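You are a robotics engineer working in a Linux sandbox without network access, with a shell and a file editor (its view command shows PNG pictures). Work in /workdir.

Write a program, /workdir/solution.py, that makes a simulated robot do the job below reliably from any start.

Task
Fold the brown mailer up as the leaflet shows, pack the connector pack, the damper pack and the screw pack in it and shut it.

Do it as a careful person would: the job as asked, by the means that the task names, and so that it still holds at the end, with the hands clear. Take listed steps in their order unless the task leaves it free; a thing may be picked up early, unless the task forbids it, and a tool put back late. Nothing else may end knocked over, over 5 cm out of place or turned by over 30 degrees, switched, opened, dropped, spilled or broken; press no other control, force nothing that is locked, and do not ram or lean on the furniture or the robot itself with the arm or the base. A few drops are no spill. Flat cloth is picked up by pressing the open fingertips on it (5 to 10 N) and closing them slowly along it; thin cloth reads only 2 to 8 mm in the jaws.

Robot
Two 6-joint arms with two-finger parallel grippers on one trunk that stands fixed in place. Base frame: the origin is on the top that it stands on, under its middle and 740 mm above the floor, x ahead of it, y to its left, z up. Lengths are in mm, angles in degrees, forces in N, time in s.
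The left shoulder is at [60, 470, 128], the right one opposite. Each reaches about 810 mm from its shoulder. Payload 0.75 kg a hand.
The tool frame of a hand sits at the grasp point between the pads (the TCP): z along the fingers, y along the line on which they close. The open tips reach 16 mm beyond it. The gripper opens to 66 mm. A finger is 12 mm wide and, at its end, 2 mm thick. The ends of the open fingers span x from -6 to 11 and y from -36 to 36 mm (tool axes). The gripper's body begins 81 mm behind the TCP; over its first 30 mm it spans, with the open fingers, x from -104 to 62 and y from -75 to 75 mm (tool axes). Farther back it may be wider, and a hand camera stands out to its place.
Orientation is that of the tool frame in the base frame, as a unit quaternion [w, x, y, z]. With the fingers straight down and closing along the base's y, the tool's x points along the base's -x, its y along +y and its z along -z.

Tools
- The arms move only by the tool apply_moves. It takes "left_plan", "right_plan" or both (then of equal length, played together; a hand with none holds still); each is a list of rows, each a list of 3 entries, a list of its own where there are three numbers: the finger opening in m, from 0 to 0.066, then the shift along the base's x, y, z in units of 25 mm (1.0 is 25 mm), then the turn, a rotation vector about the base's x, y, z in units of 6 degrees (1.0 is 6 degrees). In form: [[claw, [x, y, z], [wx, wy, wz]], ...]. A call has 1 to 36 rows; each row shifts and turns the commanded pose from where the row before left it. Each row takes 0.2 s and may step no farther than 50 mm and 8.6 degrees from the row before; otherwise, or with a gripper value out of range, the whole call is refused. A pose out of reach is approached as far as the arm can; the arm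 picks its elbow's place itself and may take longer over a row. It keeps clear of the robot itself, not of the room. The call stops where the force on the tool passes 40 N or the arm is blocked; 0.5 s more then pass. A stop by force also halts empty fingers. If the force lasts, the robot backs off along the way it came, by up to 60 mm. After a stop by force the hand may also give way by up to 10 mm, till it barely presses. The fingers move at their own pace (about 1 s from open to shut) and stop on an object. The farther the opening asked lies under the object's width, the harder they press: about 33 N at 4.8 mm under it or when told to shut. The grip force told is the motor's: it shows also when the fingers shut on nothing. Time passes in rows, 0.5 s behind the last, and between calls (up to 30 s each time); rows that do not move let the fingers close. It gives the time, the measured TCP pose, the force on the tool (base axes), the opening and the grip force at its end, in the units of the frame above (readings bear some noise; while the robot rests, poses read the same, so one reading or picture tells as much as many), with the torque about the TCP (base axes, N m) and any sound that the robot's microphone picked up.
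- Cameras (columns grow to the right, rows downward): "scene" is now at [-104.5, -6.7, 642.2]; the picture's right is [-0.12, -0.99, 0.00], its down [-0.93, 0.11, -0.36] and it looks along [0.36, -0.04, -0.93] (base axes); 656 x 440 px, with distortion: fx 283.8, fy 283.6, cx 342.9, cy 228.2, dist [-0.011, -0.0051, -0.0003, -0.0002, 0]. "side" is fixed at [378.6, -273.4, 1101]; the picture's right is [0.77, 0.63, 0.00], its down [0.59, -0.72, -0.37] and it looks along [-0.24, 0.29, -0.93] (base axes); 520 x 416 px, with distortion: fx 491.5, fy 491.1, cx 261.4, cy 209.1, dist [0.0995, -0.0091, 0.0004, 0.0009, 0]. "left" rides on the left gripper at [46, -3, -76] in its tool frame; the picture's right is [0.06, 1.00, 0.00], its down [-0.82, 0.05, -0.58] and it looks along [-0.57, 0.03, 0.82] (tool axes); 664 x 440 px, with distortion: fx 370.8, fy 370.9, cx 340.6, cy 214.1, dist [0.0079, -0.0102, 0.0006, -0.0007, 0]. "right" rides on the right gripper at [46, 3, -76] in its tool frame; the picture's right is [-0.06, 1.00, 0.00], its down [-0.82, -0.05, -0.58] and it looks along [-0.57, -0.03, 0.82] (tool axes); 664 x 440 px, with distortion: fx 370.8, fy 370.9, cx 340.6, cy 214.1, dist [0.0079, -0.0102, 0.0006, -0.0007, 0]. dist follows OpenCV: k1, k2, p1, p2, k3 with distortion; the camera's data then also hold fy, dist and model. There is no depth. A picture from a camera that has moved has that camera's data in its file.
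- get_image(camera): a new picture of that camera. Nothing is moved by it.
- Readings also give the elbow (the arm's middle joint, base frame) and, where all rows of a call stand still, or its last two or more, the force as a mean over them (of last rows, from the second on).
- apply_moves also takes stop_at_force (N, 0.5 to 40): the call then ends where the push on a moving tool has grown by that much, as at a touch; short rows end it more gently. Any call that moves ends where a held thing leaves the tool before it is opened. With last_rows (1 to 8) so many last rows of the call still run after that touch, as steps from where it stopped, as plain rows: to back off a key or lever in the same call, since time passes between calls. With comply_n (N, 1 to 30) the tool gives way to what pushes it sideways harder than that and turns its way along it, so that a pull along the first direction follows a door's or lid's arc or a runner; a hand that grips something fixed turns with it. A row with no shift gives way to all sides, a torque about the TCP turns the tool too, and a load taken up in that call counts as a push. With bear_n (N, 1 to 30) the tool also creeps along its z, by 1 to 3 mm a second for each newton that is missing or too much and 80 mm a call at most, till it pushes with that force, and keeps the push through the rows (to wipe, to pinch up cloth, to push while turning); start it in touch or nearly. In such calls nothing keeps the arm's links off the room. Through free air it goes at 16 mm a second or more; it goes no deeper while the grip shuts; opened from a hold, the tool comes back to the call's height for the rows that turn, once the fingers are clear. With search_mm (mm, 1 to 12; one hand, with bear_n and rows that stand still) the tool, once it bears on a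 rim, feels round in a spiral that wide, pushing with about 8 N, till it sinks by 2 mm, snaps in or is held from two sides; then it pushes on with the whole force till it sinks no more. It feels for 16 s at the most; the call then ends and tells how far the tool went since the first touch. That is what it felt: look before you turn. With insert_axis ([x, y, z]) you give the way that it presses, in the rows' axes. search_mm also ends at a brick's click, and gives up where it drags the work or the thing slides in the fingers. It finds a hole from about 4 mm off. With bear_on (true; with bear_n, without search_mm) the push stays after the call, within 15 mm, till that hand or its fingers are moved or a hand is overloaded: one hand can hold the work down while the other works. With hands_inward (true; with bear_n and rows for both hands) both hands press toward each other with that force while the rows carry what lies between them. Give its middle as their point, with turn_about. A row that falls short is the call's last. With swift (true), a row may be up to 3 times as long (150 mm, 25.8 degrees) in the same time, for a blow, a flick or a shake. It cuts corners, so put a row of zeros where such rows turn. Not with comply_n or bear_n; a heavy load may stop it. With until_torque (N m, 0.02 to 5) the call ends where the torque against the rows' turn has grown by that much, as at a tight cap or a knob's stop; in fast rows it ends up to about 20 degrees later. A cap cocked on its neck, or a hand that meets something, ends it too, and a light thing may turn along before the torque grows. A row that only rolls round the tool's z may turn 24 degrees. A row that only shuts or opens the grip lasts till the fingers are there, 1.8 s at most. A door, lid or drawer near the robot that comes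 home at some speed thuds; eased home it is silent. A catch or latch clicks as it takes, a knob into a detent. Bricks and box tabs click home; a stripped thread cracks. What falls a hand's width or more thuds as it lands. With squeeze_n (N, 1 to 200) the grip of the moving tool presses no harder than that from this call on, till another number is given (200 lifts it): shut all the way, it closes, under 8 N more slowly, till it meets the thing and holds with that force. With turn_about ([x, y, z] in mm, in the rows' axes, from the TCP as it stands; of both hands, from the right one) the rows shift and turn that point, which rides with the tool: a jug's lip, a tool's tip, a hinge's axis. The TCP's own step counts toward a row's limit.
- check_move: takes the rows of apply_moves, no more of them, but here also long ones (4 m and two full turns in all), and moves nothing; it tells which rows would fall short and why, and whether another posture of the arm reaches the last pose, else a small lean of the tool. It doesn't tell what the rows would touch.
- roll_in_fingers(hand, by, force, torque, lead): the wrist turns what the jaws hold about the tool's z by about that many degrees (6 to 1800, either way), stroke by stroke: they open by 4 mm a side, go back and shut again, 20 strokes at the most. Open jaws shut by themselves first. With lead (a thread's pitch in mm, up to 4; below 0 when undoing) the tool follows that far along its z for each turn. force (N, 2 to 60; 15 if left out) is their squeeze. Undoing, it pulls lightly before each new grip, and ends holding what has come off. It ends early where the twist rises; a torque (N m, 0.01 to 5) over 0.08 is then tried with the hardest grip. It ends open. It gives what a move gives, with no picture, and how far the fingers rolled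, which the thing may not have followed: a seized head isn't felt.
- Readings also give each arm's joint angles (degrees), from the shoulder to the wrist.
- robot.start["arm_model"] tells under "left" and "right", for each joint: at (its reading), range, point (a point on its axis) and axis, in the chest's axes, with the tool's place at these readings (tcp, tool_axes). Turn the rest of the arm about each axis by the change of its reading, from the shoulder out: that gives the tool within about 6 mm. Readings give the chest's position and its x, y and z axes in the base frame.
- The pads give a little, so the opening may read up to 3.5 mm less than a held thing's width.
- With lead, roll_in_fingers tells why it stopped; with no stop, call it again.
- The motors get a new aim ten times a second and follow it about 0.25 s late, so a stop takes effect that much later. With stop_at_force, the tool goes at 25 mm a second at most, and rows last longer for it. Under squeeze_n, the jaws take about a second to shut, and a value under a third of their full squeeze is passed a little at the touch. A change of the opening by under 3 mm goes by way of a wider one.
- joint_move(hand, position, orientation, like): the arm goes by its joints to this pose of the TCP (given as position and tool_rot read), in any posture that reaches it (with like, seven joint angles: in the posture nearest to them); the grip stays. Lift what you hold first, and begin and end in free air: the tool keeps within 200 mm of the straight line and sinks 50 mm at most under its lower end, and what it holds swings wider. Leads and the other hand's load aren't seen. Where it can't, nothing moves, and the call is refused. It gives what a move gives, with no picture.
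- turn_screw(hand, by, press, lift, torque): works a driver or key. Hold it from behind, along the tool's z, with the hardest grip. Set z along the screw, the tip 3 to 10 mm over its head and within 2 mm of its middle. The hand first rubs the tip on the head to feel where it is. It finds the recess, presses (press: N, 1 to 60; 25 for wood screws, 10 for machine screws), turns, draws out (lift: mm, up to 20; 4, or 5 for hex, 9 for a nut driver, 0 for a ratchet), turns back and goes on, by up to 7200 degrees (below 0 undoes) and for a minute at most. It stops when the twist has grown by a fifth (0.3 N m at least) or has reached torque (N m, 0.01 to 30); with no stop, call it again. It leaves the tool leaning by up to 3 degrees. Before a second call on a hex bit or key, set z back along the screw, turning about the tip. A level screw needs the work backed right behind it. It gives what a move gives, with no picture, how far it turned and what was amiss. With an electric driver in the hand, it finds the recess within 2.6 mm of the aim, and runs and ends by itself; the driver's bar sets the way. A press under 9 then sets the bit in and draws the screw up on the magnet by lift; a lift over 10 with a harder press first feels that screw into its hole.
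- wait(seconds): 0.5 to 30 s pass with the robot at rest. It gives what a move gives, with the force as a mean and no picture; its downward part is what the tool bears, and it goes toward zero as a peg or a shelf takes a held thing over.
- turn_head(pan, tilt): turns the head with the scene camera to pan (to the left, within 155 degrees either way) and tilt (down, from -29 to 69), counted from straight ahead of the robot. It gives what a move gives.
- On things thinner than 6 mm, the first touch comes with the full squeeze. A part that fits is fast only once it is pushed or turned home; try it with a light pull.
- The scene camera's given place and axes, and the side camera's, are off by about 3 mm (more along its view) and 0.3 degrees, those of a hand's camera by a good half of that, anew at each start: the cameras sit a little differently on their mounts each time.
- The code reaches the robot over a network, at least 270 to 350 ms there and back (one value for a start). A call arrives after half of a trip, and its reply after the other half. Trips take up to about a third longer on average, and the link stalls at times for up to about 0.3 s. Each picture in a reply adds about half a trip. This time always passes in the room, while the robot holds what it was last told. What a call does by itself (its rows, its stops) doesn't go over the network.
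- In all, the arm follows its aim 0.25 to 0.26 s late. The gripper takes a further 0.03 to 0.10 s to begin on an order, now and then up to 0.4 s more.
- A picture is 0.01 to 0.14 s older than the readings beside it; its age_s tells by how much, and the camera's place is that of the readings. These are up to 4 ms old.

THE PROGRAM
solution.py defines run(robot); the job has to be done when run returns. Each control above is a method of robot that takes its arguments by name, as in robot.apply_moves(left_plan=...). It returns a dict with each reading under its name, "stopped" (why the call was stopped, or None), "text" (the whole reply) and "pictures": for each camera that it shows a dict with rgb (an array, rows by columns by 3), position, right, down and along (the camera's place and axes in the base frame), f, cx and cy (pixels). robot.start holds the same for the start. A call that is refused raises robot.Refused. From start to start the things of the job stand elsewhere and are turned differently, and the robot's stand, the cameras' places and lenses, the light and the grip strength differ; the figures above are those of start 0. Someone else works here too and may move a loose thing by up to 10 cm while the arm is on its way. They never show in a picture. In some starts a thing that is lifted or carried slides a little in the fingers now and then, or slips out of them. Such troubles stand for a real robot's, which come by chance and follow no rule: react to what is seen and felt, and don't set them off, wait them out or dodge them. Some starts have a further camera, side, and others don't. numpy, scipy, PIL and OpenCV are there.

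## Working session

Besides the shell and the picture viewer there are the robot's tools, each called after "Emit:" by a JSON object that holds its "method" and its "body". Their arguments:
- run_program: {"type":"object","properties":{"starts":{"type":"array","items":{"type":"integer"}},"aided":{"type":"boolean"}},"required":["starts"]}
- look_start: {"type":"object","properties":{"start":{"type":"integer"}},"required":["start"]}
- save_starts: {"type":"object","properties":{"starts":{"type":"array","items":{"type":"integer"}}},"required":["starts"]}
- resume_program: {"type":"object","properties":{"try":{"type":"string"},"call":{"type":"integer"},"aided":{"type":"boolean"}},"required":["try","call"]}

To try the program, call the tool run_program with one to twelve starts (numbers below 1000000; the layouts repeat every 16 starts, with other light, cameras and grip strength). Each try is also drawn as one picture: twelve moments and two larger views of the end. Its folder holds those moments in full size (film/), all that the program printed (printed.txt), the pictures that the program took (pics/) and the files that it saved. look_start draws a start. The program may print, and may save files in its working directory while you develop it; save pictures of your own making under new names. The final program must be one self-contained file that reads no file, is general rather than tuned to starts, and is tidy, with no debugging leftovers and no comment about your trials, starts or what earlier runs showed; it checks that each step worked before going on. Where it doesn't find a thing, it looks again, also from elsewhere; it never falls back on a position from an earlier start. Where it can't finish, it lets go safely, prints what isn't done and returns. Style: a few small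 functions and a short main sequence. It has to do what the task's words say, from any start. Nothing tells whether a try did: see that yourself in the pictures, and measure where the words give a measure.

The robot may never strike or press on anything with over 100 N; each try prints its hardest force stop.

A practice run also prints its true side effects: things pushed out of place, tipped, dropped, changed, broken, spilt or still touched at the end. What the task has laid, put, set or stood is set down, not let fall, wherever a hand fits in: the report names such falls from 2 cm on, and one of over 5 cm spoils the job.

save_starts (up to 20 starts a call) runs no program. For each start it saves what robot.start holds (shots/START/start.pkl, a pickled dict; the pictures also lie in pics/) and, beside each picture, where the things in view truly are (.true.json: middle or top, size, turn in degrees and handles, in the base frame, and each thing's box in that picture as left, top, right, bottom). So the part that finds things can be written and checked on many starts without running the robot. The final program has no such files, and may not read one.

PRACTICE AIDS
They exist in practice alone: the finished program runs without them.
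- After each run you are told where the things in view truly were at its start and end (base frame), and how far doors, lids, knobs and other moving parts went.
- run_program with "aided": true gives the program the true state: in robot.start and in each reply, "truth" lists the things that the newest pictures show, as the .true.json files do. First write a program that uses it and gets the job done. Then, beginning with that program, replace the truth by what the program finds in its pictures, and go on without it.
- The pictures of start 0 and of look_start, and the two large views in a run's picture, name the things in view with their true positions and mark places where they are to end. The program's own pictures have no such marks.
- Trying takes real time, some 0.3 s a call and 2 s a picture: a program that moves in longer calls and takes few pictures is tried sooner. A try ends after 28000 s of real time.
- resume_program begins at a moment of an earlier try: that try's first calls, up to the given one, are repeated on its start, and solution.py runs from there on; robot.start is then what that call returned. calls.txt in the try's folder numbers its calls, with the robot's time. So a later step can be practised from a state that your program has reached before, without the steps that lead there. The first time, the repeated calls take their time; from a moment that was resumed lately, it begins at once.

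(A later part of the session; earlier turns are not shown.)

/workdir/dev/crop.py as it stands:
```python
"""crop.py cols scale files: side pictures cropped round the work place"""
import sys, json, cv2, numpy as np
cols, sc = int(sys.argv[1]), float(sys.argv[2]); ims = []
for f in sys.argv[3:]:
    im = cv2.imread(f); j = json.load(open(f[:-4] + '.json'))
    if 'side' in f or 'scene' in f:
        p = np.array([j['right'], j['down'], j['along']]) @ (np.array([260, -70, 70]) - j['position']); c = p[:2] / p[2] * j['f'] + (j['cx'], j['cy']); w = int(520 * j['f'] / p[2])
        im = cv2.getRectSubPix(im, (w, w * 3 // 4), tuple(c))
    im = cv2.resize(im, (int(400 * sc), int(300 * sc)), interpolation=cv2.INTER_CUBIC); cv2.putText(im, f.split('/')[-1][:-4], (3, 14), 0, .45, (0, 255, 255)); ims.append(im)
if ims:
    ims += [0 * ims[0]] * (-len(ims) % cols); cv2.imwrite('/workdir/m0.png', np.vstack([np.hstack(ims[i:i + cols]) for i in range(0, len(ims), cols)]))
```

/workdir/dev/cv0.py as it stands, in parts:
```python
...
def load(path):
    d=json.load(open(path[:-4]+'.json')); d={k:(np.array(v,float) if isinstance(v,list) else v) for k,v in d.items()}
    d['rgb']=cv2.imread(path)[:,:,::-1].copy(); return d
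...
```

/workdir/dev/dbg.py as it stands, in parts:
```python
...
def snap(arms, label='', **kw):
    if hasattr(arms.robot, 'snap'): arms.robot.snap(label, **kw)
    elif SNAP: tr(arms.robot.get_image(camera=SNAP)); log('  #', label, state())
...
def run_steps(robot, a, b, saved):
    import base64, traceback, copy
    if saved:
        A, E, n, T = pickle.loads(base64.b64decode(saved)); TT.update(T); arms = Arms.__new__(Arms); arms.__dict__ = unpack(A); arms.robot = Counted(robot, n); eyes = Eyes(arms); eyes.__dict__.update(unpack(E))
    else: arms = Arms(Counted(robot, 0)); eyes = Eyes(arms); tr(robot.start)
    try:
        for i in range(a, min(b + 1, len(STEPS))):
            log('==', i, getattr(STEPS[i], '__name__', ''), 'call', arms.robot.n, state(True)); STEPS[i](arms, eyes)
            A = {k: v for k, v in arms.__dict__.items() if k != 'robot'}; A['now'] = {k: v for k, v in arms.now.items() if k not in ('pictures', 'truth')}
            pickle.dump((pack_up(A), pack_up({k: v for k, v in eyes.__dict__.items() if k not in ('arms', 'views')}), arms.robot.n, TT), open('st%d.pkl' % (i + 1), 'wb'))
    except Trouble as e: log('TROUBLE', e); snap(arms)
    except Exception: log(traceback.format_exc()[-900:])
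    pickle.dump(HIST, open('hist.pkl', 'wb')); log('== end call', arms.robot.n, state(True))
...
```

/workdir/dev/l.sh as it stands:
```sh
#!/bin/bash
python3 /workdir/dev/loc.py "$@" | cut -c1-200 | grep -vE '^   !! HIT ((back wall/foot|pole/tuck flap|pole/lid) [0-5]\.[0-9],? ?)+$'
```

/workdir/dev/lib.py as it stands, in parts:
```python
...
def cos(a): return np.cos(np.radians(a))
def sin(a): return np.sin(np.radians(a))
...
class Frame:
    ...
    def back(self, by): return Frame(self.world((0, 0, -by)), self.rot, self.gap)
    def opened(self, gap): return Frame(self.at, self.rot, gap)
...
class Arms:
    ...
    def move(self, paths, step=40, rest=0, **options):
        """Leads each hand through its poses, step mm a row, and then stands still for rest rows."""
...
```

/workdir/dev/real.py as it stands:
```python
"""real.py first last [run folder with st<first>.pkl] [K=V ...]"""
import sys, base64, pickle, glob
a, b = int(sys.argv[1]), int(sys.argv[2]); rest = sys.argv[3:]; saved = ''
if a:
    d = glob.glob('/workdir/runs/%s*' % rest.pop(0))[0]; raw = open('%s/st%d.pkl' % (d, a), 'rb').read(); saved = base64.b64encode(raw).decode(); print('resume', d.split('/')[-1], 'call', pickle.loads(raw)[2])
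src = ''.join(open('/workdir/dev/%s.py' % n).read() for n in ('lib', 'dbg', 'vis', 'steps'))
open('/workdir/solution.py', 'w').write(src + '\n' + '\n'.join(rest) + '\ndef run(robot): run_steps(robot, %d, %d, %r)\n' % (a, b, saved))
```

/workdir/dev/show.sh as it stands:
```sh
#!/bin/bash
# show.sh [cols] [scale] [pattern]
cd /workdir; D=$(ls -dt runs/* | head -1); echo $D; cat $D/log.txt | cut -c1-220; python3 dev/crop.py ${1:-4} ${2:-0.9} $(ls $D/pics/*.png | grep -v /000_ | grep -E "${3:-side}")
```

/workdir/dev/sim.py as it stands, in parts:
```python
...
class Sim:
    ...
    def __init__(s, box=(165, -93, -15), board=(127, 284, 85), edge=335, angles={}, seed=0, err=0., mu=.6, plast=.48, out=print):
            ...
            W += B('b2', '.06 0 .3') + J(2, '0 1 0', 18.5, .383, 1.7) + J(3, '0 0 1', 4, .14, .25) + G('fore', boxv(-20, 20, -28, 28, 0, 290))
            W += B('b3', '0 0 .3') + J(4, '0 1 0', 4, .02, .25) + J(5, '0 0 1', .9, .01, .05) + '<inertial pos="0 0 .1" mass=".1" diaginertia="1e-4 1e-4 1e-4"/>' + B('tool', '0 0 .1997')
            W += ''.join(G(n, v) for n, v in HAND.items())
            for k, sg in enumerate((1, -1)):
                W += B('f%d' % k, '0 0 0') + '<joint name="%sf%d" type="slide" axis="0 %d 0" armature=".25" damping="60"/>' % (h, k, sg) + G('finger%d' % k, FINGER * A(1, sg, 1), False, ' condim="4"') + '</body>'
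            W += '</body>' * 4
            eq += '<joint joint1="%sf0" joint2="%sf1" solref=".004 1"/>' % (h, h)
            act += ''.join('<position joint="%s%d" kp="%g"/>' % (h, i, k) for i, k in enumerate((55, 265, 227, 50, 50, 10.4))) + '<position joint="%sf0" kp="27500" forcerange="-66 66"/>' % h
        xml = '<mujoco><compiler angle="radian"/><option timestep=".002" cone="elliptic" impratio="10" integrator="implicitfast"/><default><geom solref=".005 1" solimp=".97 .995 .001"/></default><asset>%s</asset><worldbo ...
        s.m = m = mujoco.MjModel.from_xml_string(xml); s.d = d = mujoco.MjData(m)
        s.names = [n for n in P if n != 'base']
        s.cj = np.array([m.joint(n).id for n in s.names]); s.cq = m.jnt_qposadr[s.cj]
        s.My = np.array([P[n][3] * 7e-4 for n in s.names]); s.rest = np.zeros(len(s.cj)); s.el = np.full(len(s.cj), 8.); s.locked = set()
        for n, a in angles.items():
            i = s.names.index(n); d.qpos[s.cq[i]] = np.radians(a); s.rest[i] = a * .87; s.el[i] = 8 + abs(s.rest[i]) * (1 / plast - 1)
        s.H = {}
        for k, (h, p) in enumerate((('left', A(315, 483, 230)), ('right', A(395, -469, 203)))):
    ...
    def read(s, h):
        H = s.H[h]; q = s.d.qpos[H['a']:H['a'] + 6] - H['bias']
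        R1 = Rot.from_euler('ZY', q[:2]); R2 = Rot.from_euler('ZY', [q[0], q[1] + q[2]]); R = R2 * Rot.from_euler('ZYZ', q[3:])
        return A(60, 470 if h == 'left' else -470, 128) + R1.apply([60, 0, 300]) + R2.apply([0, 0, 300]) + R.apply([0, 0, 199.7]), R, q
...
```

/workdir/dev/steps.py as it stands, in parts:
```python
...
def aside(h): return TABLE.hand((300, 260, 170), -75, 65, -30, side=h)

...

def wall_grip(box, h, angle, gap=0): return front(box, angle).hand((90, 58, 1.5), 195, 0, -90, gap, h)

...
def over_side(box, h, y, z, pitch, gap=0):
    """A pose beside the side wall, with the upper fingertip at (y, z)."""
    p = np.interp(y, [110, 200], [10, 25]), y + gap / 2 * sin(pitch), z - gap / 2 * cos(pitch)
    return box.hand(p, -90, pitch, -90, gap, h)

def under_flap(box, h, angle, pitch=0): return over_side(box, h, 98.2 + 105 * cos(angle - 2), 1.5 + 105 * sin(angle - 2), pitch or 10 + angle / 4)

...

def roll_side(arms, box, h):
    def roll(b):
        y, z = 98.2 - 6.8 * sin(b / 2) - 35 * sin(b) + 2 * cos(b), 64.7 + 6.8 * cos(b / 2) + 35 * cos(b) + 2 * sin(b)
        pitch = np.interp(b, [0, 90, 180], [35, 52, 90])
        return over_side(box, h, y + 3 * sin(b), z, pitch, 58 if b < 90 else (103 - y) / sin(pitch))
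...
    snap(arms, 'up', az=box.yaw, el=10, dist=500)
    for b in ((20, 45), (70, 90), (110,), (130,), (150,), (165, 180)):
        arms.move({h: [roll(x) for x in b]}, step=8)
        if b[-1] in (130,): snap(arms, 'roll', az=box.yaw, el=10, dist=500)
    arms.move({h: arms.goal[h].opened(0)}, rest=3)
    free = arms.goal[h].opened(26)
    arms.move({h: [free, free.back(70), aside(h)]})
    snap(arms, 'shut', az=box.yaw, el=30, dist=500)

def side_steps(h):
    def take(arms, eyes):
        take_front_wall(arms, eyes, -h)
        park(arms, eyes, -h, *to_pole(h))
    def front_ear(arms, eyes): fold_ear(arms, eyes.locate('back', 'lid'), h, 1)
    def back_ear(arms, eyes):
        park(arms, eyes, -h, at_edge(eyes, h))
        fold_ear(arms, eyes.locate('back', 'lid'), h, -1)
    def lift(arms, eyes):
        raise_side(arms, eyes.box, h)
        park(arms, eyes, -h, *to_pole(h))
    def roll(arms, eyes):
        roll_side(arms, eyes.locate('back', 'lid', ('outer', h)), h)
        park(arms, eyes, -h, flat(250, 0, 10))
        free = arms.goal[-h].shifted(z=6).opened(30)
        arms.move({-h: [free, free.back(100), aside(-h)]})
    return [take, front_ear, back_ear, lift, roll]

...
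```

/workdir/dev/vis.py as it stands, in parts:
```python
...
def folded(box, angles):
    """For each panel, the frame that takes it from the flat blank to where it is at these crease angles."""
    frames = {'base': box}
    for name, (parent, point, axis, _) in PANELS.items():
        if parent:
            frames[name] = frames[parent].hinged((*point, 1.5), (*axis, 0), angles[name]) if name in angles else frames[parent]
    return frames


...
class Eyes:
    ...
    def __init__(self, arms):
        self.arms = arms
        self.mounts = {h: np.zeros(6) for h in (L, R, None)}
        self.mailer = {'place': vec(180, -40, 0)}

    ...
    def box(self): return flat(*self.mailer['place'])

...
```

View /workdir/m0.png

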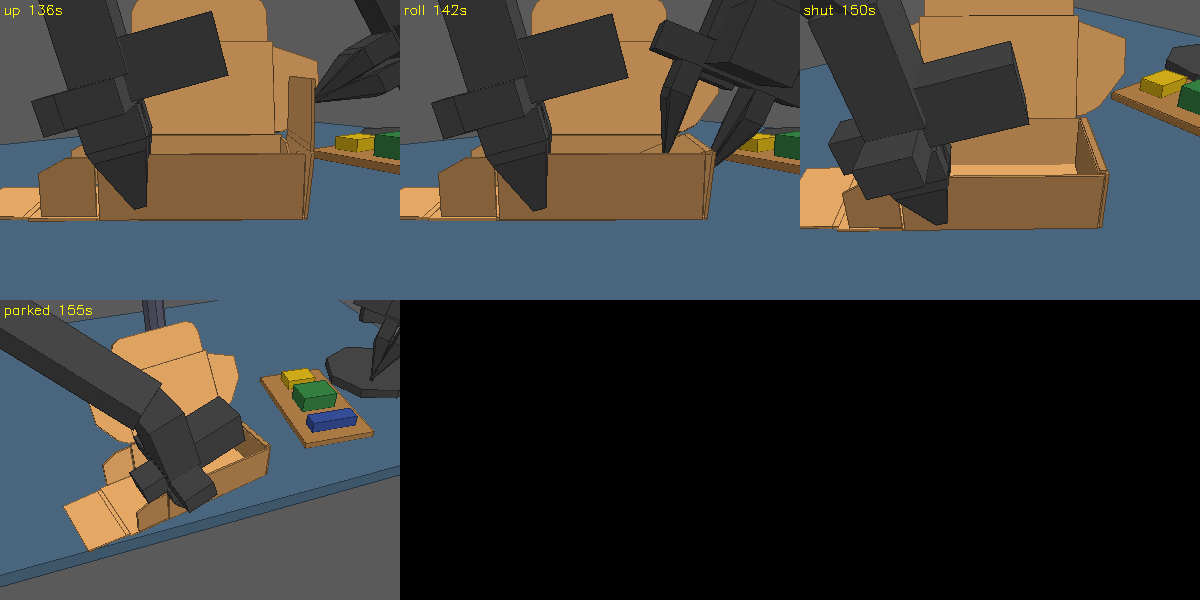

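```bash
cd /workdir/dev; sed -i 's/front(box, angle).hand((90, 58, 1.5), 195, 0, -90, gap, h)/front(box, angle).hand((90, 58, 1.5), 204, 0, -90, gap, h)/' steps.py; sed -i 's/impratio="10"/impratio="100"/' sim.py; ./l.sh 1 8 n=6 | grep -E '^==|!!|TROUBLE'; python3 real.py 0 8
```

```text
== 1 tow_to_edge box=165,-93,1/-15/0
== 2 raise_front_wall box=296,-138,1/-16/0
== 3 raise_back_wall fw=52 box=290,-202,2/-16/0
   !! HIT right rail/lid 2.4
   !! HIT right rail/lid 3.3
   !! HIT right rail/lid 1.7
   !! HIT right rail/lid 1.6, left lump/tuck flap 0.1
   !! HIT left lump/tuck flap 0.2
== 4 take bw=70 fw=68 lid=-23 box=294,-149,1/-90/0
== 5 front_ear bw=90 fw=90 lid=-19 box=79,-76,2/-41/0
== 6 back_ear Lfe=89 bw=90 fw=89 lid=-19 box=79,-76,2/-41/0
== 7 lift Lbe=78 Lfe=88 bw=65 fw=87 lid=-24 box=276,-59,1/-24/0
== 8 roll Lbe=79 Lfe=88 Low=33 bw=86 fw=90 lid=-15 box=81,-78,2/-42/0
   !! HIT back wall/foot 0.7, pole/tuck flap 0.2 | sound: a click
== end Lbe=90 Lfe=90 Liw=90 Low=90 Lwt=90 bw=83 fw=83 lid=-24 box=243,-5,1/12/0
```

Emit:
{"method": "run_program", "body": {"starts": [6], "aided": true}}

```text
start 6: the program ran to its end; ended at 67 s after 37 calls; force stops 0; side effects: none; picture: runs/025_start6/film.png
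truly, at the start (base frame, mm): brown mailer middle [165.0, -93.0, 2.0], turned 75.0 degrees; connector pack middle [130.0, 284.0, 28.0], turned 84.0 degrees; brown mailer inside top [161.0, -92.0, 3.0], turned 75.0 degrees; damper pack middle [209.0, 277.0, 23.0], turned 89.0 degrees; screw pack middle [52.0, 291.0, 22.0], turned 79.0 degrees; parts board middle [127.0, 284.0, 6.0], turned 85.0 degrees; brown mailer left front ear middle [219.0, -234.0, 2.0], turned to -0.0 degrees (shut 90.0, open 0.0); brown mailer left inner wall middle [112.0, -285.0, 2.0], turned to 0.0 degrees (shut 90.0, open 0.0); brown mailer left wall top middle [121.0, -252.0, 2.0], turned to 0.0 degrees (shut 90.0, open 0.0); brown mailer left outer wall middle [130.0, -219.0, 2.0], turned to -0.0 degrees (shut 90.0, open 0.0); brown mailer right inner wall middle [218.0, 99.0, 2.0], turned to 0.0 degrees (shut 90.0, open 0.0); brown mailer front wall middle [252.0, -117.0, 2.0], turned to 0.0 degrees (shut 90.0, open 0.0); brown mailer right wall top middle [209.0, 66.0, 2.0], turned to 0.0 degrees (shut 90.0, open 0.0)
truly, at the end (base frame, mm): brown mailer middle [291.0, -206.0, 2.0], turned 72.0 degrees; connector pack middle [130.0, 284.0, 28.0], turned 84.0 degrees; brown mailer inside top [288.0, -205.0, 3.0], turned 72.0 degrees; damper pack middle [209.0, 277.0, 23.0], turned 89.0 degrees; screw pack middle [52.0, 291.0, 22.0], turned 79.0 degrees; brown mailer left front ear middle [329.0, -345.0, 24.0], turned to 0.0 degrees (shut 90.0, open 0.0); brown mailer front wall middle [367.0, -230.0, 25.0], turned to 48.7 degrees (shut 90.0, open 0.0); brown mailer left outer wall middle [251.0, -329.0, 2.0], turned to -0.0 degrees (shut 90.0, open 0.0); brown mailer left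 wall top middle [240.0, -363.0, 2.0], turned to 0.0 degrees (shut 90.0, open 0.0); brown mailer left inner wall middle [230.0, -395.0, 2.0], turned to 0.0 degrees (shut 90.0, open 0.0); brown mailer left back ear middle [169.0, -293.0, 2.0], turned to 1.3 degrees (shut 90.0, open 0.0); brown mailer right front ear middle [404.0, -115.0, 24.0], turned to 0.0 degrees (shut 90.0, open 0.0); parts board middle [127.0, 284.0, 6.0], turned 85.0 degrees; brown mailer back wall middle [205.0, -178.0, 2.0], turned to -0.0 degrees (shut 90.0, open 0.0); brown mailer right outer wall middle [332.0, -82.0, 2.0], turned to -0.0 degrees (shut 90.0, open 0.0); brown mailer right wall top middle [342.0, -49.0, 2.0], turned to 0.0 degrees (shut 90.0, open 0.0)
truly, parts that move: brown mailer left front ear turns from 90 (shut) to 0 (open) degrees: -0 at the start, -0 to -0 on the way, 0 at the end; brown mailer left inner wall turns from 90 (shut) to 0 (open) degrees: 0 at the start, 0 to 0 on the way, 0 at the end; brown mailer left wall top turns from 90 (shut) to 0 (open) degrees: 0 at the start, 0 to 0 on the way, 0 at the end; brown mailer left outer wall turns from 90 (shut) to 0 (open) degrees: -0 at the start, -0 to 1 on the way, -0 at the end; brown mailer right inner wall turns from 90 (shut) to 0 (open) degrees: 0 at the start, 0 to 0 on the way, 0 at the end; brown mailer front wall turns from 90 (shut) to 0 (open) degrees: 0 at the start, 0 to 98.7 on the way, 48.7 at the end; brown mailer right wall top turns from 90 (shut) to 0 (open) degrees: 0 at the start, 0 to 0 on the way, 0 at the end; brown mailer right outer wall turns from 90 (shut) to 0 (open) degrees: -0 at the start, -0 to -0 on the way, -0 at the end
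```

```bash
cd /workdir/dev; ./show.sh
```

```text
runs/025_start6
== 0 survey call 0 box=165,-93,2/-15/0
4 l(39 376 169) e(0 0 -1) r0 F(0 0 2) g66 r(174 -126 169) e(1 0 -1) r0 F(1 2 1) g66 | 
9 l(2 128 160) e(1 1 0) r1 F(-2 2 -1) g66 r(64 -106 160) e(0 -1 0) r0 F(2 1 0) g66 | 
13 l(-61 89 111) e(0 0 1) r0 F(0 2 0) g66 r(-9 -105 111) e(0 -1 1) r0 F(0 3 0) g66 | 
16 l(-58 81 131) e(0 1 1) r0 F(-1 4 -1) g66 r(-11 -95 129) e(1 -1 -1) r0 F(0 -2 -1) g66 | 
21 l(-44 146 116) e(1 1 -4) r1 F(3 -4 1) g66 r(33 -144 120) e(0 0 0) r0 F(1 3 -1) g66 | 
25 l(85 129 102) e(1 1 2) r1 F(-3 2 0) g66 r(137 -65 100) e(2 0 0) r0 F(-1 -2 -1) g66 | 
  see 0 [165.9 -94.5 -15.5] err [ 0.9 -1.5 -0.5] q 0.92 0.84 0.86 0.75 0.68 0.82 0.83 0.88 0.82 0.84 0.80
339 {1: array([ 0.4, -0. , -0.2, -1.4,  0.2, -0.7]), -1: array([-0.3, -0.5,  0.7,  0.7, -0.8, -1.7])}
== 1 tow_to_edge call 18 box=165,-93,2/-15/0
33 r(22 -2 4) e(1 0 4) r0 F(0 -5 13) g0 l(39 377 169) e(-1 1 -1) r1 F(3 -2 1) g0 | 
35 r(28 -3 4) e(-13 3 4) r1 F(-5 -2 11) g0 | box=184,-97,2/-16/0
37 r(41 -6 4) e(-7 4 4) r1 F(-3 -3 8) g0 | box=215,-106,2/-16/0
39 r(53 -10 4) e(-7 5 4) r1 F(-4 -2 7) g0 | box=242,-113,2/-16/0
41 r(63 -13 4) e(-4 4 4) r1 F(-3 -2 4) g0 | box=273,-123,2/-16/0
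43 r(64 -123 169) e(1 0 -1) r0 F(1 3 1) g0 | box=273,-124,2/-16/0
  see 1 [ 273.5 -124.7  -16. ] err [ 0.5 -0.7 -0. ] q 0.88
46 r(21 0 4) e(1 2 4) r0 F(-2 -4 14) g0 l(-83 376 168) e(-2 1 -2) r1 F(2 0 0) g0 | box=274,-123,2/-16/0
48 r(27 -5 4) e(-5 6 4) r1 F(-2 4 4) g0 | box=297,-141,2/-17/0
51 r(38 -112 169) e(1 0 -1) r0 F(2 2 0) g0 | box=298,-142,2/-17/0
  see 2 [ 298.2 -143.1  -17.4] err [ 0.2 -1.1 -0.4] q 0.91
== 2 raise_front_wall call 29 box=298,-142,2/-17/0
  see 3 [ 298.2 -143.1  -17.4] err [ 0.2 -1.1 -0.4] q 0.91
55 r(119 -77 11) e(1 0 0) r0 F(-1 -1 1) g66 | 
58 r(86 -76 20) e(-2 1 0) r2 F(-1 1 0) g3 | bw=2 fw=26 box=298,-140,3/-18/2
  # pinched 
62 r(53 -78 33) e(1 1 0) r1 F(2 2 0) g2 | bw=0 fw=99 box=298,-196,3/-16/1
64 r(75 -76 30) e(1 0 0) r1 F(-2 0 0) g2 | fw=59 box=299,-198,2/-16/1
67 r(98 -91 103) e(2 0 -2) r1 F(0 1 -2) g26 | fw=49 box=291,-206,2/-18/0
== 3 raise_back_wall call 36 fw=49 box=291,-206,2/-18/0
Traceback (most recent call last):
  File "solution.py", line 201, in run_steps
    log('==', i, getattr(STEPS[i], '__name__', ''), 'call', arms.robot.n, state(True)); STEPS[i](arms, eyes)
                                                                                        ~~~~~~~~^^^^^^^^^^^^
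  File "solution.py", line 485, in raise_back_wall
    take_front_wall(arms, eyes, R)
    ~~~~~~~~~~~~~~~^^^^^^^^^^^^^^^
  File "solution.py", line 515, in take_front_wall
    box = eyes.locate('front', 'back', 'lid')
  File "solution.py", line 415, in locate
    self.fit(views, free)
    ~~~~~~~~^^^^^^^^^^^^^
  File "solution.py", line 361, in fit
    starts = [np.copy(store[key]) for store, key, _ in free]
                      ~~~~~^^^^^
KeyError: 'lid'

== end call 37 fw=49 box=291,-206,2/-18/0
```

```bash
cd /workdir/dev; sed -i "s/self.mailer = {'place': vec(180, -40, 0)}/self.mailer = {**dict.fromkeys(PANELS, 0.), 'place': vec(180, -40, 0)}/" vis.py; sed -i "s/if name in angles else frames\[parent\]/if angles.get(name) else frames[parent]/" vis.py; sed -i "s/eyes.__dict__.update(unpack(E))/eyes.__dict__.update(unpack(E)); eyes.mailer = {**dict.fromkeys(PANELS, 0.), **eyes.mailer}/" dbg.py; python3 real.py 3 8 025
```

```text
resume 025_start6 call 36
```

Emit:
{"method": "resume_program", "body": {"try": "025_start6", "call": 36, "aided": true}}

```text
start 6: the program ran to its end; ended at 214 s after 68 calls; force stops 0; side effects: none; picture: runs/026_start6/film.png
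truly, at the start (base frame, mm): brown mailer middle [165.0, -93.0, 2.0], turned 75.0 degrees; connector pack middle [130.0, 284.0, 28.0], turned 84.0 degrees; brown mailer inside top [161.0, -92.0, 3.0], turned 75.0 degrees; damper pack middle [209.0, 277.0, 23.0], turned 89.0 degrees; screw pack middle [52.0, 291.0, 22.0], turned 79.0 degrees; parts board middle [127.0, 284.0, 6.0], turned 85.0 degrees; brown mailer left front ear middle [219.0, -234.0, 2.0], turned to -0.0 degrees (shut 90.0, open 0.0); brown mailer left inner wall middle [112.0, -285.0, 2.0], turned to 0.0 degrees (shut 90.0, open 0.0); brown mailer left wall top middle [121.0, -252.0, 2.0], turned to 0.0 degrees (shut 90.0, open 0.0); brown mailer left outer wall middle [130.0, -219.0, 2.0], turned to -0.0 degrees (shut 90.0, open 0.0); brown mailer right inner wall middle [218.0, 99.0, 2.0], turned to 0.0 degrees (shut 90.0, open 0.0); brown mailer front wall middle [252.0, -117.0, 2.0], turned to 0.0 degrees (shut 90.0, open 0.0); brown mailer right wall top middle [209.0, 66.0, 2.0], turned to 0.0 degrees (shut 90.0, open 0.0)
truly, at the end (base frame, mm): brown mailer middle [241.0, -11.0, 2.0], turned 100.0 degrees; connector pack middle [130.0, 284.0, 28.0], turned 84.0 degrees; brown mailer inside top [237.0, -12.0, 3.0], turned 100.0 degrees; damper pack middle [209.0, 277.0, 23.0], turned 89.0 degrees; screw pack middle [52.0, 291.0, 22.0], turned 79.0 degrees; brown mailer left inner wall middle [277.0, -207.0, 2.0], turned to 0.0 degrees (shut 90.0, open 0.0); brown mailer left wall top middle [271.0, -173.0, 2.0], turned to 0.0 degrees (shut 90.0, open 0.0); brown mailer right wall top middle [216.0, 125.0, 53.0], turned to 55.4 degrees (shut 90.0, open 0.0); brown mailer right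 inner wall middle [220.0, 101.0, 76.0], turned to 34.3 degrees (shut 90.0, open 0.0); brown mailer left front ear middle [333.0, -117.0, 29.0], turned to -0.7 degrees (shut 90.0, open 0.0); brown mailer left lid wing middle [141.0, -142.0, 104.0], turned to 0.8 degrees (shut 90.0, open 0.0); brown mailer left outer wall middle [264.0, -139.0, 2.0], turned to 0.4 degrees (shut 90.0, open 0.0); brown mailer left back ear middle [192.0, -143.0, 29.0], turned to -0.9 degrees (shut 90.0, open 0.0); brown mailer right front ear middle [269.0, 91.0, 40.0], turned to 89.4 degrees (shut 90.0, open 0.0); brown mailer right outer wall middle [219.0, 106.0, 26.0], turned to 49.6 degrees (shut 90.0, open 0.0); parts board middle [127.0, 284.0, 6.0], turned 85.0 degrees
truly, parts that move: brown mailer left front ear turns from 90 (shut) to 0 (open) degrees: -0 at the start, -0.8 to -0 on the way, -0.7 at the end; brown mailer left inner wall turns from 90 (shut) to 0 (open) degrees: 0 at the start, 0 to 0 on the way, 0 at the end; brown mailer left wall top turns from 90 (shut) to 0 (open) degrees: 0 at the start, 0 to 0 on the way, 0 at the end; brown mailer left outer wall turns from 90 (shut) to 0 (open) degrees: -0 at the start, -0 to 1 on the way, 0.4 at the end; brown mailer right inner wall turns from 90 (shut) to 0 (open) degrees: 0 at the start, 0 to 64 on the way, 34.3 at the end; brown mailer front wall turns from 90 (shut) to 0 (open) degrees: 0 at the start, 0 to 98.7 on the way, 86.7 at the end; brown mailer right wall top turns from 90 (shut) to 0 (open) degrees: 0 at the start, 0 to 98 on the way, 55.4 at the end; brown mailer right outer wall turns from 90 (shut) to 0 (open) degrees: -0 at the start, -0.6 to 90.4 on the way, 49.6 at the end
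```

```bash
cd /workdir/dev; ./show.sh
```

```text
runs/026_start6
== 3 raise_back_wall call 36 fw=49 box=291,-206,2/-18/0
  see 0 [ 291.7 -205.9  -18. ] err [ 0.7  0.1 -0. ] fw 61(49) bw 0(-0) lid -2(nan) q 0.88
70 r(100 -82 73) e(1 -2 0) r0 F(-2 -1 0) g40 | 
74 r(62 -59 34) e(1 1 2) r1 F(0 1 4) g2 | fw=85 box=291,-204,2/-18/0
78 r(61 -59 34) e(1 4 1) r1 F(4 -1 7) g2 | fw=87 box=297,-149,2/-89/0
82 r(66 -58 33) e(0 3 1) r0 F(-2 2 1) g2 | fw=78 box=296,-149,2/-90/0
86 r(91 -3 149) e(0 0 -1) r0 F(0 0 1) g0 | fw=67
  see 1 [ 297.3 -148.4  -90.2] err [ 1.3  0.6 -0.2] fw 65(67) q 0.93
90 r(18 12 16) e(1 1 -3) r1 F(-2 2 -1) g0 l(-282 68 -20) e(0 0 0) r0 F(-1 -2 2) g0 | 
92 r(17 13 3) e(-3 4 9) r1 F(9 -5 20) g0 | box=298,-146,1/-91/0
97 l(-75 16 56) e(-3 7 8) r1 F(-7 -3 6) g0 | bw=77 box=299,-145,1/-90/0
  # behind box=299,-145,1/-91/0
99 l(-39 15 44) e(-5 8 -3) r1 F(-5 -2 -1) g0 | bw=116
100 l(-35 17 41) e(-8 12 2) r1 F(-15 -6 7) g0 | bw=123 lid=-13 box=302,-148,1/-92/0
101 l(-27 17 37) e(-8 13 4) r2 F(-19 -6 7) g0 | bw=133 lid=-32 box=303,-148,1/-92/0
102 l(-26 16 35) e(-8 14 7) r1 F(-21 -7 10) g0 | Lbe=-3 Rbe=-3 bw=137 lid=-38 box=305,-149,1/-92/0
  # over 
105 l(-81 0 44) e(-1 0 -6) r1 F(3 2 -2) g0 | Lbe=-1 Rbe=-1 bw=71 lid=-15
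110 r(87 9 123) e(0 1 -2) r0 F(-1 1 -2) g0 l(-409 -23 168) e(0 1 -2) r0 F(2 3 0) g0 | bw=67 box=303,-149,2/-93/0
== 4 take call 54 bw=67 fw=67 lid=-15 box=303,-149,2/-93/0
  see 2 [ 304.4 -152.4  -93.3] err [ 1.4 -3.4 -0.3] fw 69(67) bw 66(67) lid -15(-15) q 0.88
114 r(92 -78 78) e(1 2 1) r0 F(-2 1 0) g40 | 
118 r(61 -54 32) e(0 2 0) r0 F(2 -1 1) g2 | fw=87 box=303,-152,2/-94/0
119 r(61 -56 33) e(0 1 -1) r0 F(2 -1 0) g2 | box=303,-152,2/-93/0
123 r(61 -55 32) e(5 3 -1) r1 F(2 0 1) g2 | bw=89 lid=-13 box=81,-77,2/-43/0
124 r(60 -55 32) e(2 4 4) r1 F(6 -5 20) g2 | bw=92 fw=89 box=79,-75,2/-42/0
  # parked 
== 5 front_ear call 61 bw=92 fw=89 lid=-13 box=79,-75,2/-42/0
  see 3 [ 80.6 -76.1 -41.9] err [ 1.6 -1.1  0.1] bw 96(92) lid -13(-13) q 0.92
129 l(96 130 30) e(0 -3 6) r0 F(3 0 1) g0 | 
133 l(21 102 20) e(2 4 -4) r1 F(3 0 -2) g0 | Lfe=83
135 l(41 54 23) e(-3 0 -1) r1 F(-7 4 0) g0 | Lfe=172 box=79,-74,2/-42/0
  # ear 
141 l(-59 396 170) e(1 0 0) r0 F(3 1 1) g0 | Lfe=91
== 6 back_ear call 67 Lfe=91 bw=93 fw=88 lid=-13 box=79,-74,2/-42/0
142 r(61 -56 32) e(3 2 -1) r1 F(0 2 -3) g2 | box=78,-76,2/-42/0
145 r(60 -56 33) e(1 -1 0) r0 F(-1 -3 2) g2 | bw=67 box=273,-64,2/-23/0
146 r(61 -55 32) e(1 2 5) r1 F(-1 -5 14) g2 | box=274,-61,2/-23/0
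  # parked 
  see 4 [274.6 -62.2 -23.1] err [ 0.6 -1.2 -0.1] bw 68(66) lid -17(-14) q 0.94
150 l(-93 132 24) e(0 0 0) r0 F(-1 1 2) g0 | 
154 l(-17 97 25) e(0 1 1) r0 F(-4 2 2) g0 | Lbe=88 bw=71 box=275,-61,2/-23/0
156 l(-39 57 25) e(2 3 1) r0 F(-3 2 1) g0 | Lbe=146 bw=54
  # ear 
161 l(-101 306 169) e(1 0 -1) r0 F(2 0 0) g0 | Lbe=77
== 7 lift call 77 Lbe=77 Lfe=91 bw=55 fw=87 lid=-14 box=275,-61,2/-23/0
165 l(26 202 -21) e(0 -1 4) r1 F(1 0 0) g0 | 
169 l(12 92 103) e(2 3 -4) r1 F(-1 2 0) g0 | Lbe=90 Liw=5 Low=90 Lwt=6
  # up 
173 l(-101 305 170) e(1 0 0) r0 F(3 -1 2) g0 | Lbe=77 Liw=1 Low=44
174 r(60 -55 33) e(2 1 0) r1 F(0 0 0) g2 | box=274,-63,2/-23/0
179 r(61 -54 32) e(6 4 -1) r2 F(5 -1 1) g2 | Lbe=83 bw=87 box=82,-76,2/-44/0
180 r(59 -55 31) e(3 5 4) r2 F(8 -5 22) g2 | Lbe=85 bw=89 fw=90 box=82,-74,2/-43/0
  # parked 
== 8 roll call 85 Lbe=85 Lfe=91 Low=44 Lwt=6 bw=89 fw=91 lid=-13 box=82,-74,2/-43/0
  see 5 [ 83.2 -74.1 -42.9] err [ 1.2 -0.1  0.1] bw 83(90) lid -4(-13) Low 41(44) q 0.94
184 l(26 228 50) e(0 0 0) r0 F(1 0 1) g0 | Low=40 Lwt=1
187 l(12 105 103) e(0 2 -3) r1 F(2 1 -2) g0 | Lbe=89 Low=85 Lwt=3 box=81,-74,2/-43/0
  # up 
190 l(15 100 78) e(3 5 2) r0 F(-3 4 2) g58 | Liw=13 Low=90 Lwt=18 bw=91
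192 l(14 85 59) e(2 0 5) r1 F(-2 0 2) g57 | Lwt=64
194 l(14 86 51) e(2 1 5) r1 F(-2 1 1) g50 | Liw=11 Low=86 Lwt=89
195 l(13 86 46) e(2 -2 7) r1 F(-2 0 4) g42 | Liw=34 Lwt=85
  # roll 
197 l(13 87 38) e(1 -3 5) r1 F(-1 0 1) g31 | Liw=45 Low=89 Lwt=97 box=81,-73,2/-43/0
198 l(12 90 36) e(0 -7 6) r1 F(-1 -2 6) g18 | Liw=63 fw=89
200 l(12 90 36) e(0 -7 6) r1 F(-1 -1 5) g18 | 
205 l(-68 394 169) e(-1 1 -1) r0 F(3 0 0) g0 | Lfe=89
  # shut 
206 r(60 -56 31) e(4 2 -1) r2 F(1 1 -2) g2 | box=80,-75,2/-43/0
209 r(61 -55 33) e(1 -2 0) r1 F(-4 -1 0) g2 | Lbe=77 Liw=34 Low=50 bw=68 fw=87 box=244,-11,2/12/1
210 r(61 -54 32) e(3 1 6) r1 F(-2 -2 11) g2 | bw=66 box=246,-9,2/12/0
  # parked 
214 r(16 -256 168) e(1 -1 -2) r0 F(2 1 0) g0 | Lwt=55 box=241,-11,2/10/0
== end call 104 Lbe=77 Lfe=89 Liw=34 Low=50 Lwt=55 bw=66 fw=87 lid=-13 box=241,-11,2/10/0
```

View /workdir/m0.png

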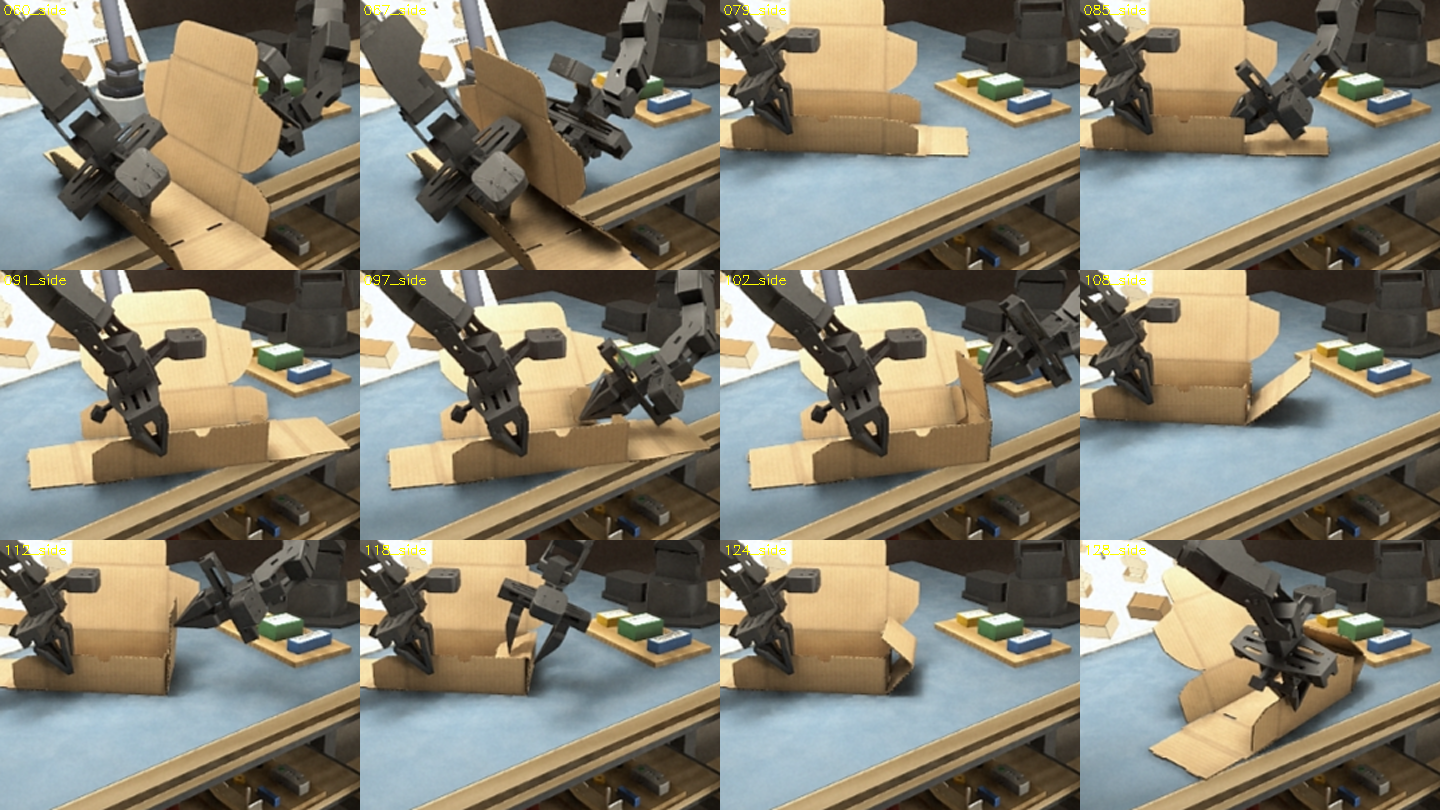

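```bash
cd /workdir/dev; cat e2.py; python3 - <<'E'
import numpy as np, json, glob
a=np.load('blank_med.npy'); print(a.shape,a.dtype)
f=sorted(glob.glob('/workdir/runs/026_start6/pics/*'))
print([x.split('/')[-1] for x in f][-12:])
t=json.load(open(glob.glob('/workdir/shots/6/pics/*scene.true.json')[0]))
for x in (t if isinstance(t,list) else t.get('things',t)):
    if 'wall' in x['name'] or 'inside' in x['name']: print(x)
E
sed -n 84,104p /workdir/runs/026_start6/calls.txt | cut -c1-150
```

```text
def run(robot):
    b = Bot(robot)
    T = tr(robot.start); m = T['brown mailer']; c = np.array(m['centre']); c[2] = 0; a = m['yaw'] - 90
    W = lambda p, c, a: c + Rot.from_euler('z', a, degrees=True).apply(p)
    Rr = frame([0,0.35,-1], x=[0,1,0]); Rl = frame([0,-0.35,-1], x=[0,-1,0])
    Rr = frame([0,0.35,-1], x=[0,-1,0]); Rl = frame([0,-0.35,-1], x=[0,1,0])
    r = b.go(right=(W([0,-130,200],c,a), Rr, 0), left=(W([0,130,200],c,a), Rl, 0))
    for z in (50, 30, 26, 22, 18, 14, 10, 6):
        r = b.go(right=(W([0,-130,z],c,a), Rr, 0), left=(W([0,130,z],c,a), Rl, 0))
    tr(r)
    robot.get_image(camera='right'); robot.get_image(camera='side')
    c1 = np.array([270,0,0.])
    for k in np.linspace(0,1,7)[1:]:
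        cc = c + (c1-c)*k; aa = a*(1-k)
        r = b.go(step=8, right=(W([0,-130,z],cc,aa), Rr, 0), left=(W([0,130,z],cc,aa), Rl, 0))
        print(cc, aa); tr(r)
    tr(robot.get_image(camera='side'))
    robot.get_image(camera='right');robot.get_image(camera='left')
(960, 1040, 3) uint8
['108_side.json', '108_side.png', '109_scene.json', '109_scene.png', '112_side.json', '112_side.png', '118_side.json', '118_side.png', '124_side.json', '124_side.png', '128_side.json', '128_side.png']
{'name': 'brown mailer inside', 'top': [161.0, -92.0, 3.0], 'size': [152.0, 91.0], 'yaw': 75.0}
{'name': 'brown mailer left inner wall', 'centre': [112.0, -285.0, 2.0], 'handles': [[106.0, -308.0, 2.0]], 'moves': 'turns', 'axis': [-0.96, 0.27, 0.0], 'pivot': [120.0, -255.0, 2.0], 'now': 0.0, 'shut_open': [90.0, 0.0], 'box': [448, 251, 479, 301]}
{'name': 'brown mailer left wall top', 'centre': [121.0, -252.0, 2.0], 'moves': 'turns', 'axis': [-0.96, 0.27, 0.0], 'pivot': [122.0, -249.0, 2.0], 'now': 0.0, 'shut_open': [90.0, 0.0], 'box': [445, 250, 453, 295]}
{'name': 'brown mailer left outer wall', 'centre': [130.0, -219.0, 2.0], 'moves': 'turns', 'axis': [-0.96, 0.27, 0.0], 'pivot': [139.0, -188.0, 2.0], 'now': -0.0, 'shut_open': [90.0, 0.0], 'box': [417, 242, 451, 296]}
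{'name': 'brown mailer right inner wall', 'centre': [218.0, 99.0, 2.0], 'handles': [[224.0, 121.0, 2.0]], 'moves': 'turns', 'axis': [0.96, -0.27, 0.0], 'pivot': [210.0, 69.0, 2.0], 'now': 0.0, 'shut_open': [90.0, 0.0], 'box': [286, 213, 323, 257]}
{'name': 'brown mailer front wall', 'centre': [252.0, -117.0, 2.0], 'moves': 'turns', 'axis': [-0.27, -0.96, 0.0], 'pivot': [222.0, -109.0, 2.0], 'now': 0.0, 'shut_open': [90.0, 0.0], 'box': [350, 203, 428, 242]}
{'name': 'brown mailer right wall top', 'centre': [209.0, 66.0, 2.0], 'moves': 'turns', 'axis': [0.96, -0.27, 0.0], 'pivot': [208.0, 62.0, 2.0], 'now': 0.0, 'shut_open': [90.0, 0.0], 'box': [309, 218, 325, 257]}
84 179.8 s apply_moves
85 180.2 s get_image
86 180.7 s get_image
87 184.1 s apply_moves
88 187.2 s apply_moves
89 187.6 s get_image
90 190.0 s apply_moves
91 192.3 s apply_moves
92 193.6 s apply_moves
93 194.9 s apply_moves
94 195.2 s get_image
95 196.6 s apply_moves
96 198.4 s apply_moves
97 200.3 s apply_moves
98 204.8 s apply_moves
99 205.1 s get_image
100 206.4 s apply_moves
101 209.0 s apply_moves
102 210.1 s apply_moves
103 210.5 s get_image
104 214.3 s apply_moves
```

```bash
cd /workdir/dev; python3 - <<'E'
import numpy as np, cv2
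a=np.load('blank_med.npy')
cv2.imwrite('/workdir/m0.png', a[:480, 400:1040].repeat(2,0).repeat(2,1)[:620])
E
cat t1.py | head -40
```

```text
from cv0 import *
# box frame: X to the front, Y along the length (left of the robot)
acc={}; ims=[]
for i in range(16):
    T=truth(i); m=T['brown mailer']; c=np.array(m['centre'][:2]); a=np.radians(m['yaw']-90)
    k='left inner wall' if 'left inner wall' in T else 'right inner wall'
    d=(np.array(T[k]['handles'][0][:2])-c)*(-1 if k[0]=='l' else 1); a=np.arctan2(d[1],d[0])-np.pi/2
    R=np.array([[np.cos(a),-np.sin(a)],[np.sin(a),np.cos(a)]])
    for n,t in T.items():
        if 'moves' in t: acc.setdefault(n,[]).append([(np.array(p[:2])-c)@R for p in [t['pivot'],t['centre']]+t.get('handles',[])])
    cam=start(i)['pictures']['scene']
    X,Y=np.meshgrid(np.arange(150,-330,-.5),np.arange(260,-260,-.5),indexing='ij')
    P=np.concatenate([np.stack([X,Y],-1)@R.T+c,np.full(X.shape+(1,),3.)],-1)
    uv=proj(cam,P).astype(np.float32)
    im=cv2.remap(cam['rgb'],uv[...,0],uv[...,1],cv2.INTER_CUBIC).astype(np.float32); ims.append(im)
    # table edge
    X,Y=np.meshgrid(np.arange(200,450,1.),[-380,-330,-280,200,380],indexing='ij')
    uv=proj(cam,np.stack([X,Y,0*X],-1)).astype(np.float32); e=cv2.remap(cam['rgb'],uv[...,0],uv[...,1],1).astype(int)
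    blue=e[...,2]>e[...,0]+5
    print(i,c,np.degrees(a).round(1),'edge',[200+np.nonzero(blue[:,j])[0].max() if blue[:,j].any() else None for j in range(5)])
for n,v in acc.items(): print(n,len(v),np.mean(v,0).round(1).tolist())
g=lambda im: np.clip((im[...,0]-im[...,2])/(im.sum(-1)+30)*8,-0,1).astype(np.float32)
ref=g(np.median(ims,0)); out=[]
for im in ims:
    W=np.eye(2,3,dtype=np.float32)
    mask=cv2.dilate((ref>.8).astype(np.uint8),np.ones((41,41)))
    _,W=cv2.findTransformECC(ref,g(im),W,cv2.MOTION_AFFINE,(3,50,1e-5),mask,5)
    print(W.round(3).tolist())
    out.append(cv2.warpAffine(im,W,im.shape[1::-1],flags=cv2.WARP_INVERSE_MAP|1))
M=np.median(out,0).clip(0,255).astype(np.uint8); np.save('blank_med.npy',M)
M=M.copy()
for x in range(-300,150,50): cv2.line(M,(0,(150-x)*2),(12,(150-x)*2),(255,255,0)); cv2.putText(M,str(x),(14,(150-x)*2),0,.4,(255,255,0))
cv2.imwrite('../m0.png',M[:,:,::-1])
```

View /workdir/m0.png

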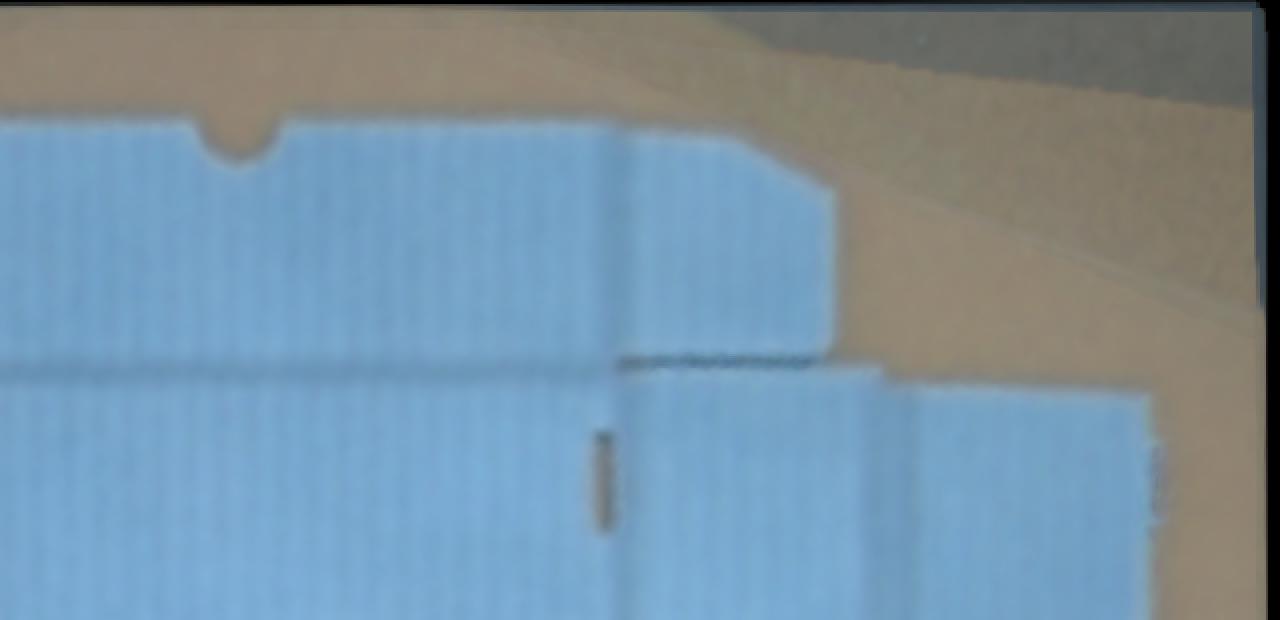

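```bash
cd /workdir/dev; python3 - <<'E'
s=open('steps.py').read()
a=s.index('def roll_side'); b=s.index('def side_steps')
new='''def roll_side(arms, box, h):
    def roll(b):
        r, pitch = np.interp(b, [90, 150], [35, 57]), np.interp(b, [0, 90, 140], [35, 52, 90])
        y, z = 98.2 - 6.8 * sin(min(b, 90)) - (r - 3) * sin(b) + 2 * cos(b), 64.7 + 6.8 * cos(min(b, 90)) + r * cos(b) + 2 * sin(b)
        return over_side(box, h, y, z, pitch, 58 if b < 90 else (103 - y) / sin(pitch))
    arms.move({h: [over_side(box, h, 235, 130, 35), over_side(box, h, 228, 50, 30)]})
    arms.move({h: [under_flap(box, h, a, 30) for a in (30, 45, 60, 75, 90)]}, step=15)
    for b in ((20, 45, 70, 90), (110, 130), (150,), (160,), (170,), (180,)):
        arms.move({h: [roll(x) for x in b]}, step=8)
        if b[-1] in (150,): snap(arms, 'roll', az=box.yaw, el=10, dist=500)
    arms.move({h: arms.goal[h].opened(0)}, rest=3)
    snap(arms, 'pinch', az=box.yaw, el=10, dist=500)
    free = arms.goal[h].opened(26)
    arms.move({h: [free, free.back(80), aside(h)]})
    snap(arms, 'shut', az=box.yaw, el=30, dist=500)

'''
open('steps.py','w').write(s[:a]+new+s[b:])
E
./l.sh 8 8; python3 real.py 8 8 026
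```

```text
== 8 roll Lbe=79 Lfe=88 Low=33 bw=86 fw=90 lid=-15 box=81,-78,2/-42/0
133 l(25 228 50) e(0 0 0) r0 F(0 0 2) g0 | 
136 l(15 105 107) e(3 4 0) r1 F(0 1 -2) g0 | Lbe=89 Liw=2 Low=86 Lwt=3 box=81,-78,1/-41/0
140 l(16 82 54) e(4 0 4) r1 F(-2 2 3) g55 | Lfe=90 Liw=9 Low=88 Lwt=78 bw=88 box=80,-78,1/-41/0
142 l(16 80 35) e(3 1 4) r1 F(-2 3 2) g49 | Liw=20 Low=90 Lwt=106
143 l(14 82 20) e(2 -2 3) r1 F(-1 2 2) g40 | Liw=41
144 l(13 86 13) e(1 -2 1) r0 F(2 -2 3) g32 | Liw=52
145 l(13 89 10) e(1 -3 1) r1 F(4 -5 0) g23 | Liw=61
146 l(14 93 10) e(1 -3 2) r1 F(5 -5 0) g14 | Liw=71 Lwt=104 box=80,-77,1/-41/0
   !! HIT back wall/foot 0.9, pole/tuck flap 0.2 | sound: a click
148 l(14 96 10) e(1 0 2) r1 F(2 -1 0) g7 | Liw=90 Lwt=91 lid=-17
151 l(-55 398 170) e(0 0 0) r0 F(4 0 1) g0 | 
152 r(59 -58 24) e(3 1 -1) r1 F(0 2 -3) g2 | bw=90 box=78,-78,2/-41/0
155 r(60 -57 25) e(-1 1 0) r0 F(-3 -2 0) g2 | bw=83 fw=87 lid=-24 box=242,-5,2/12/1
156 r(60 -57 24) e(0 1 5) r0 F(-3 -3 12) g2 | box=243,-5,1/12/0
160 r(3 -261 170) e(0 0 0) r0 F(3 3 1) g0 | fw=83
== end Lbe=90 Lfe=90 Liw=90 Low=90 Lwt=90 bw=83 fw=83 lid=-24 box=243,-5,1/12/0
resume 026_start6 call 85
```

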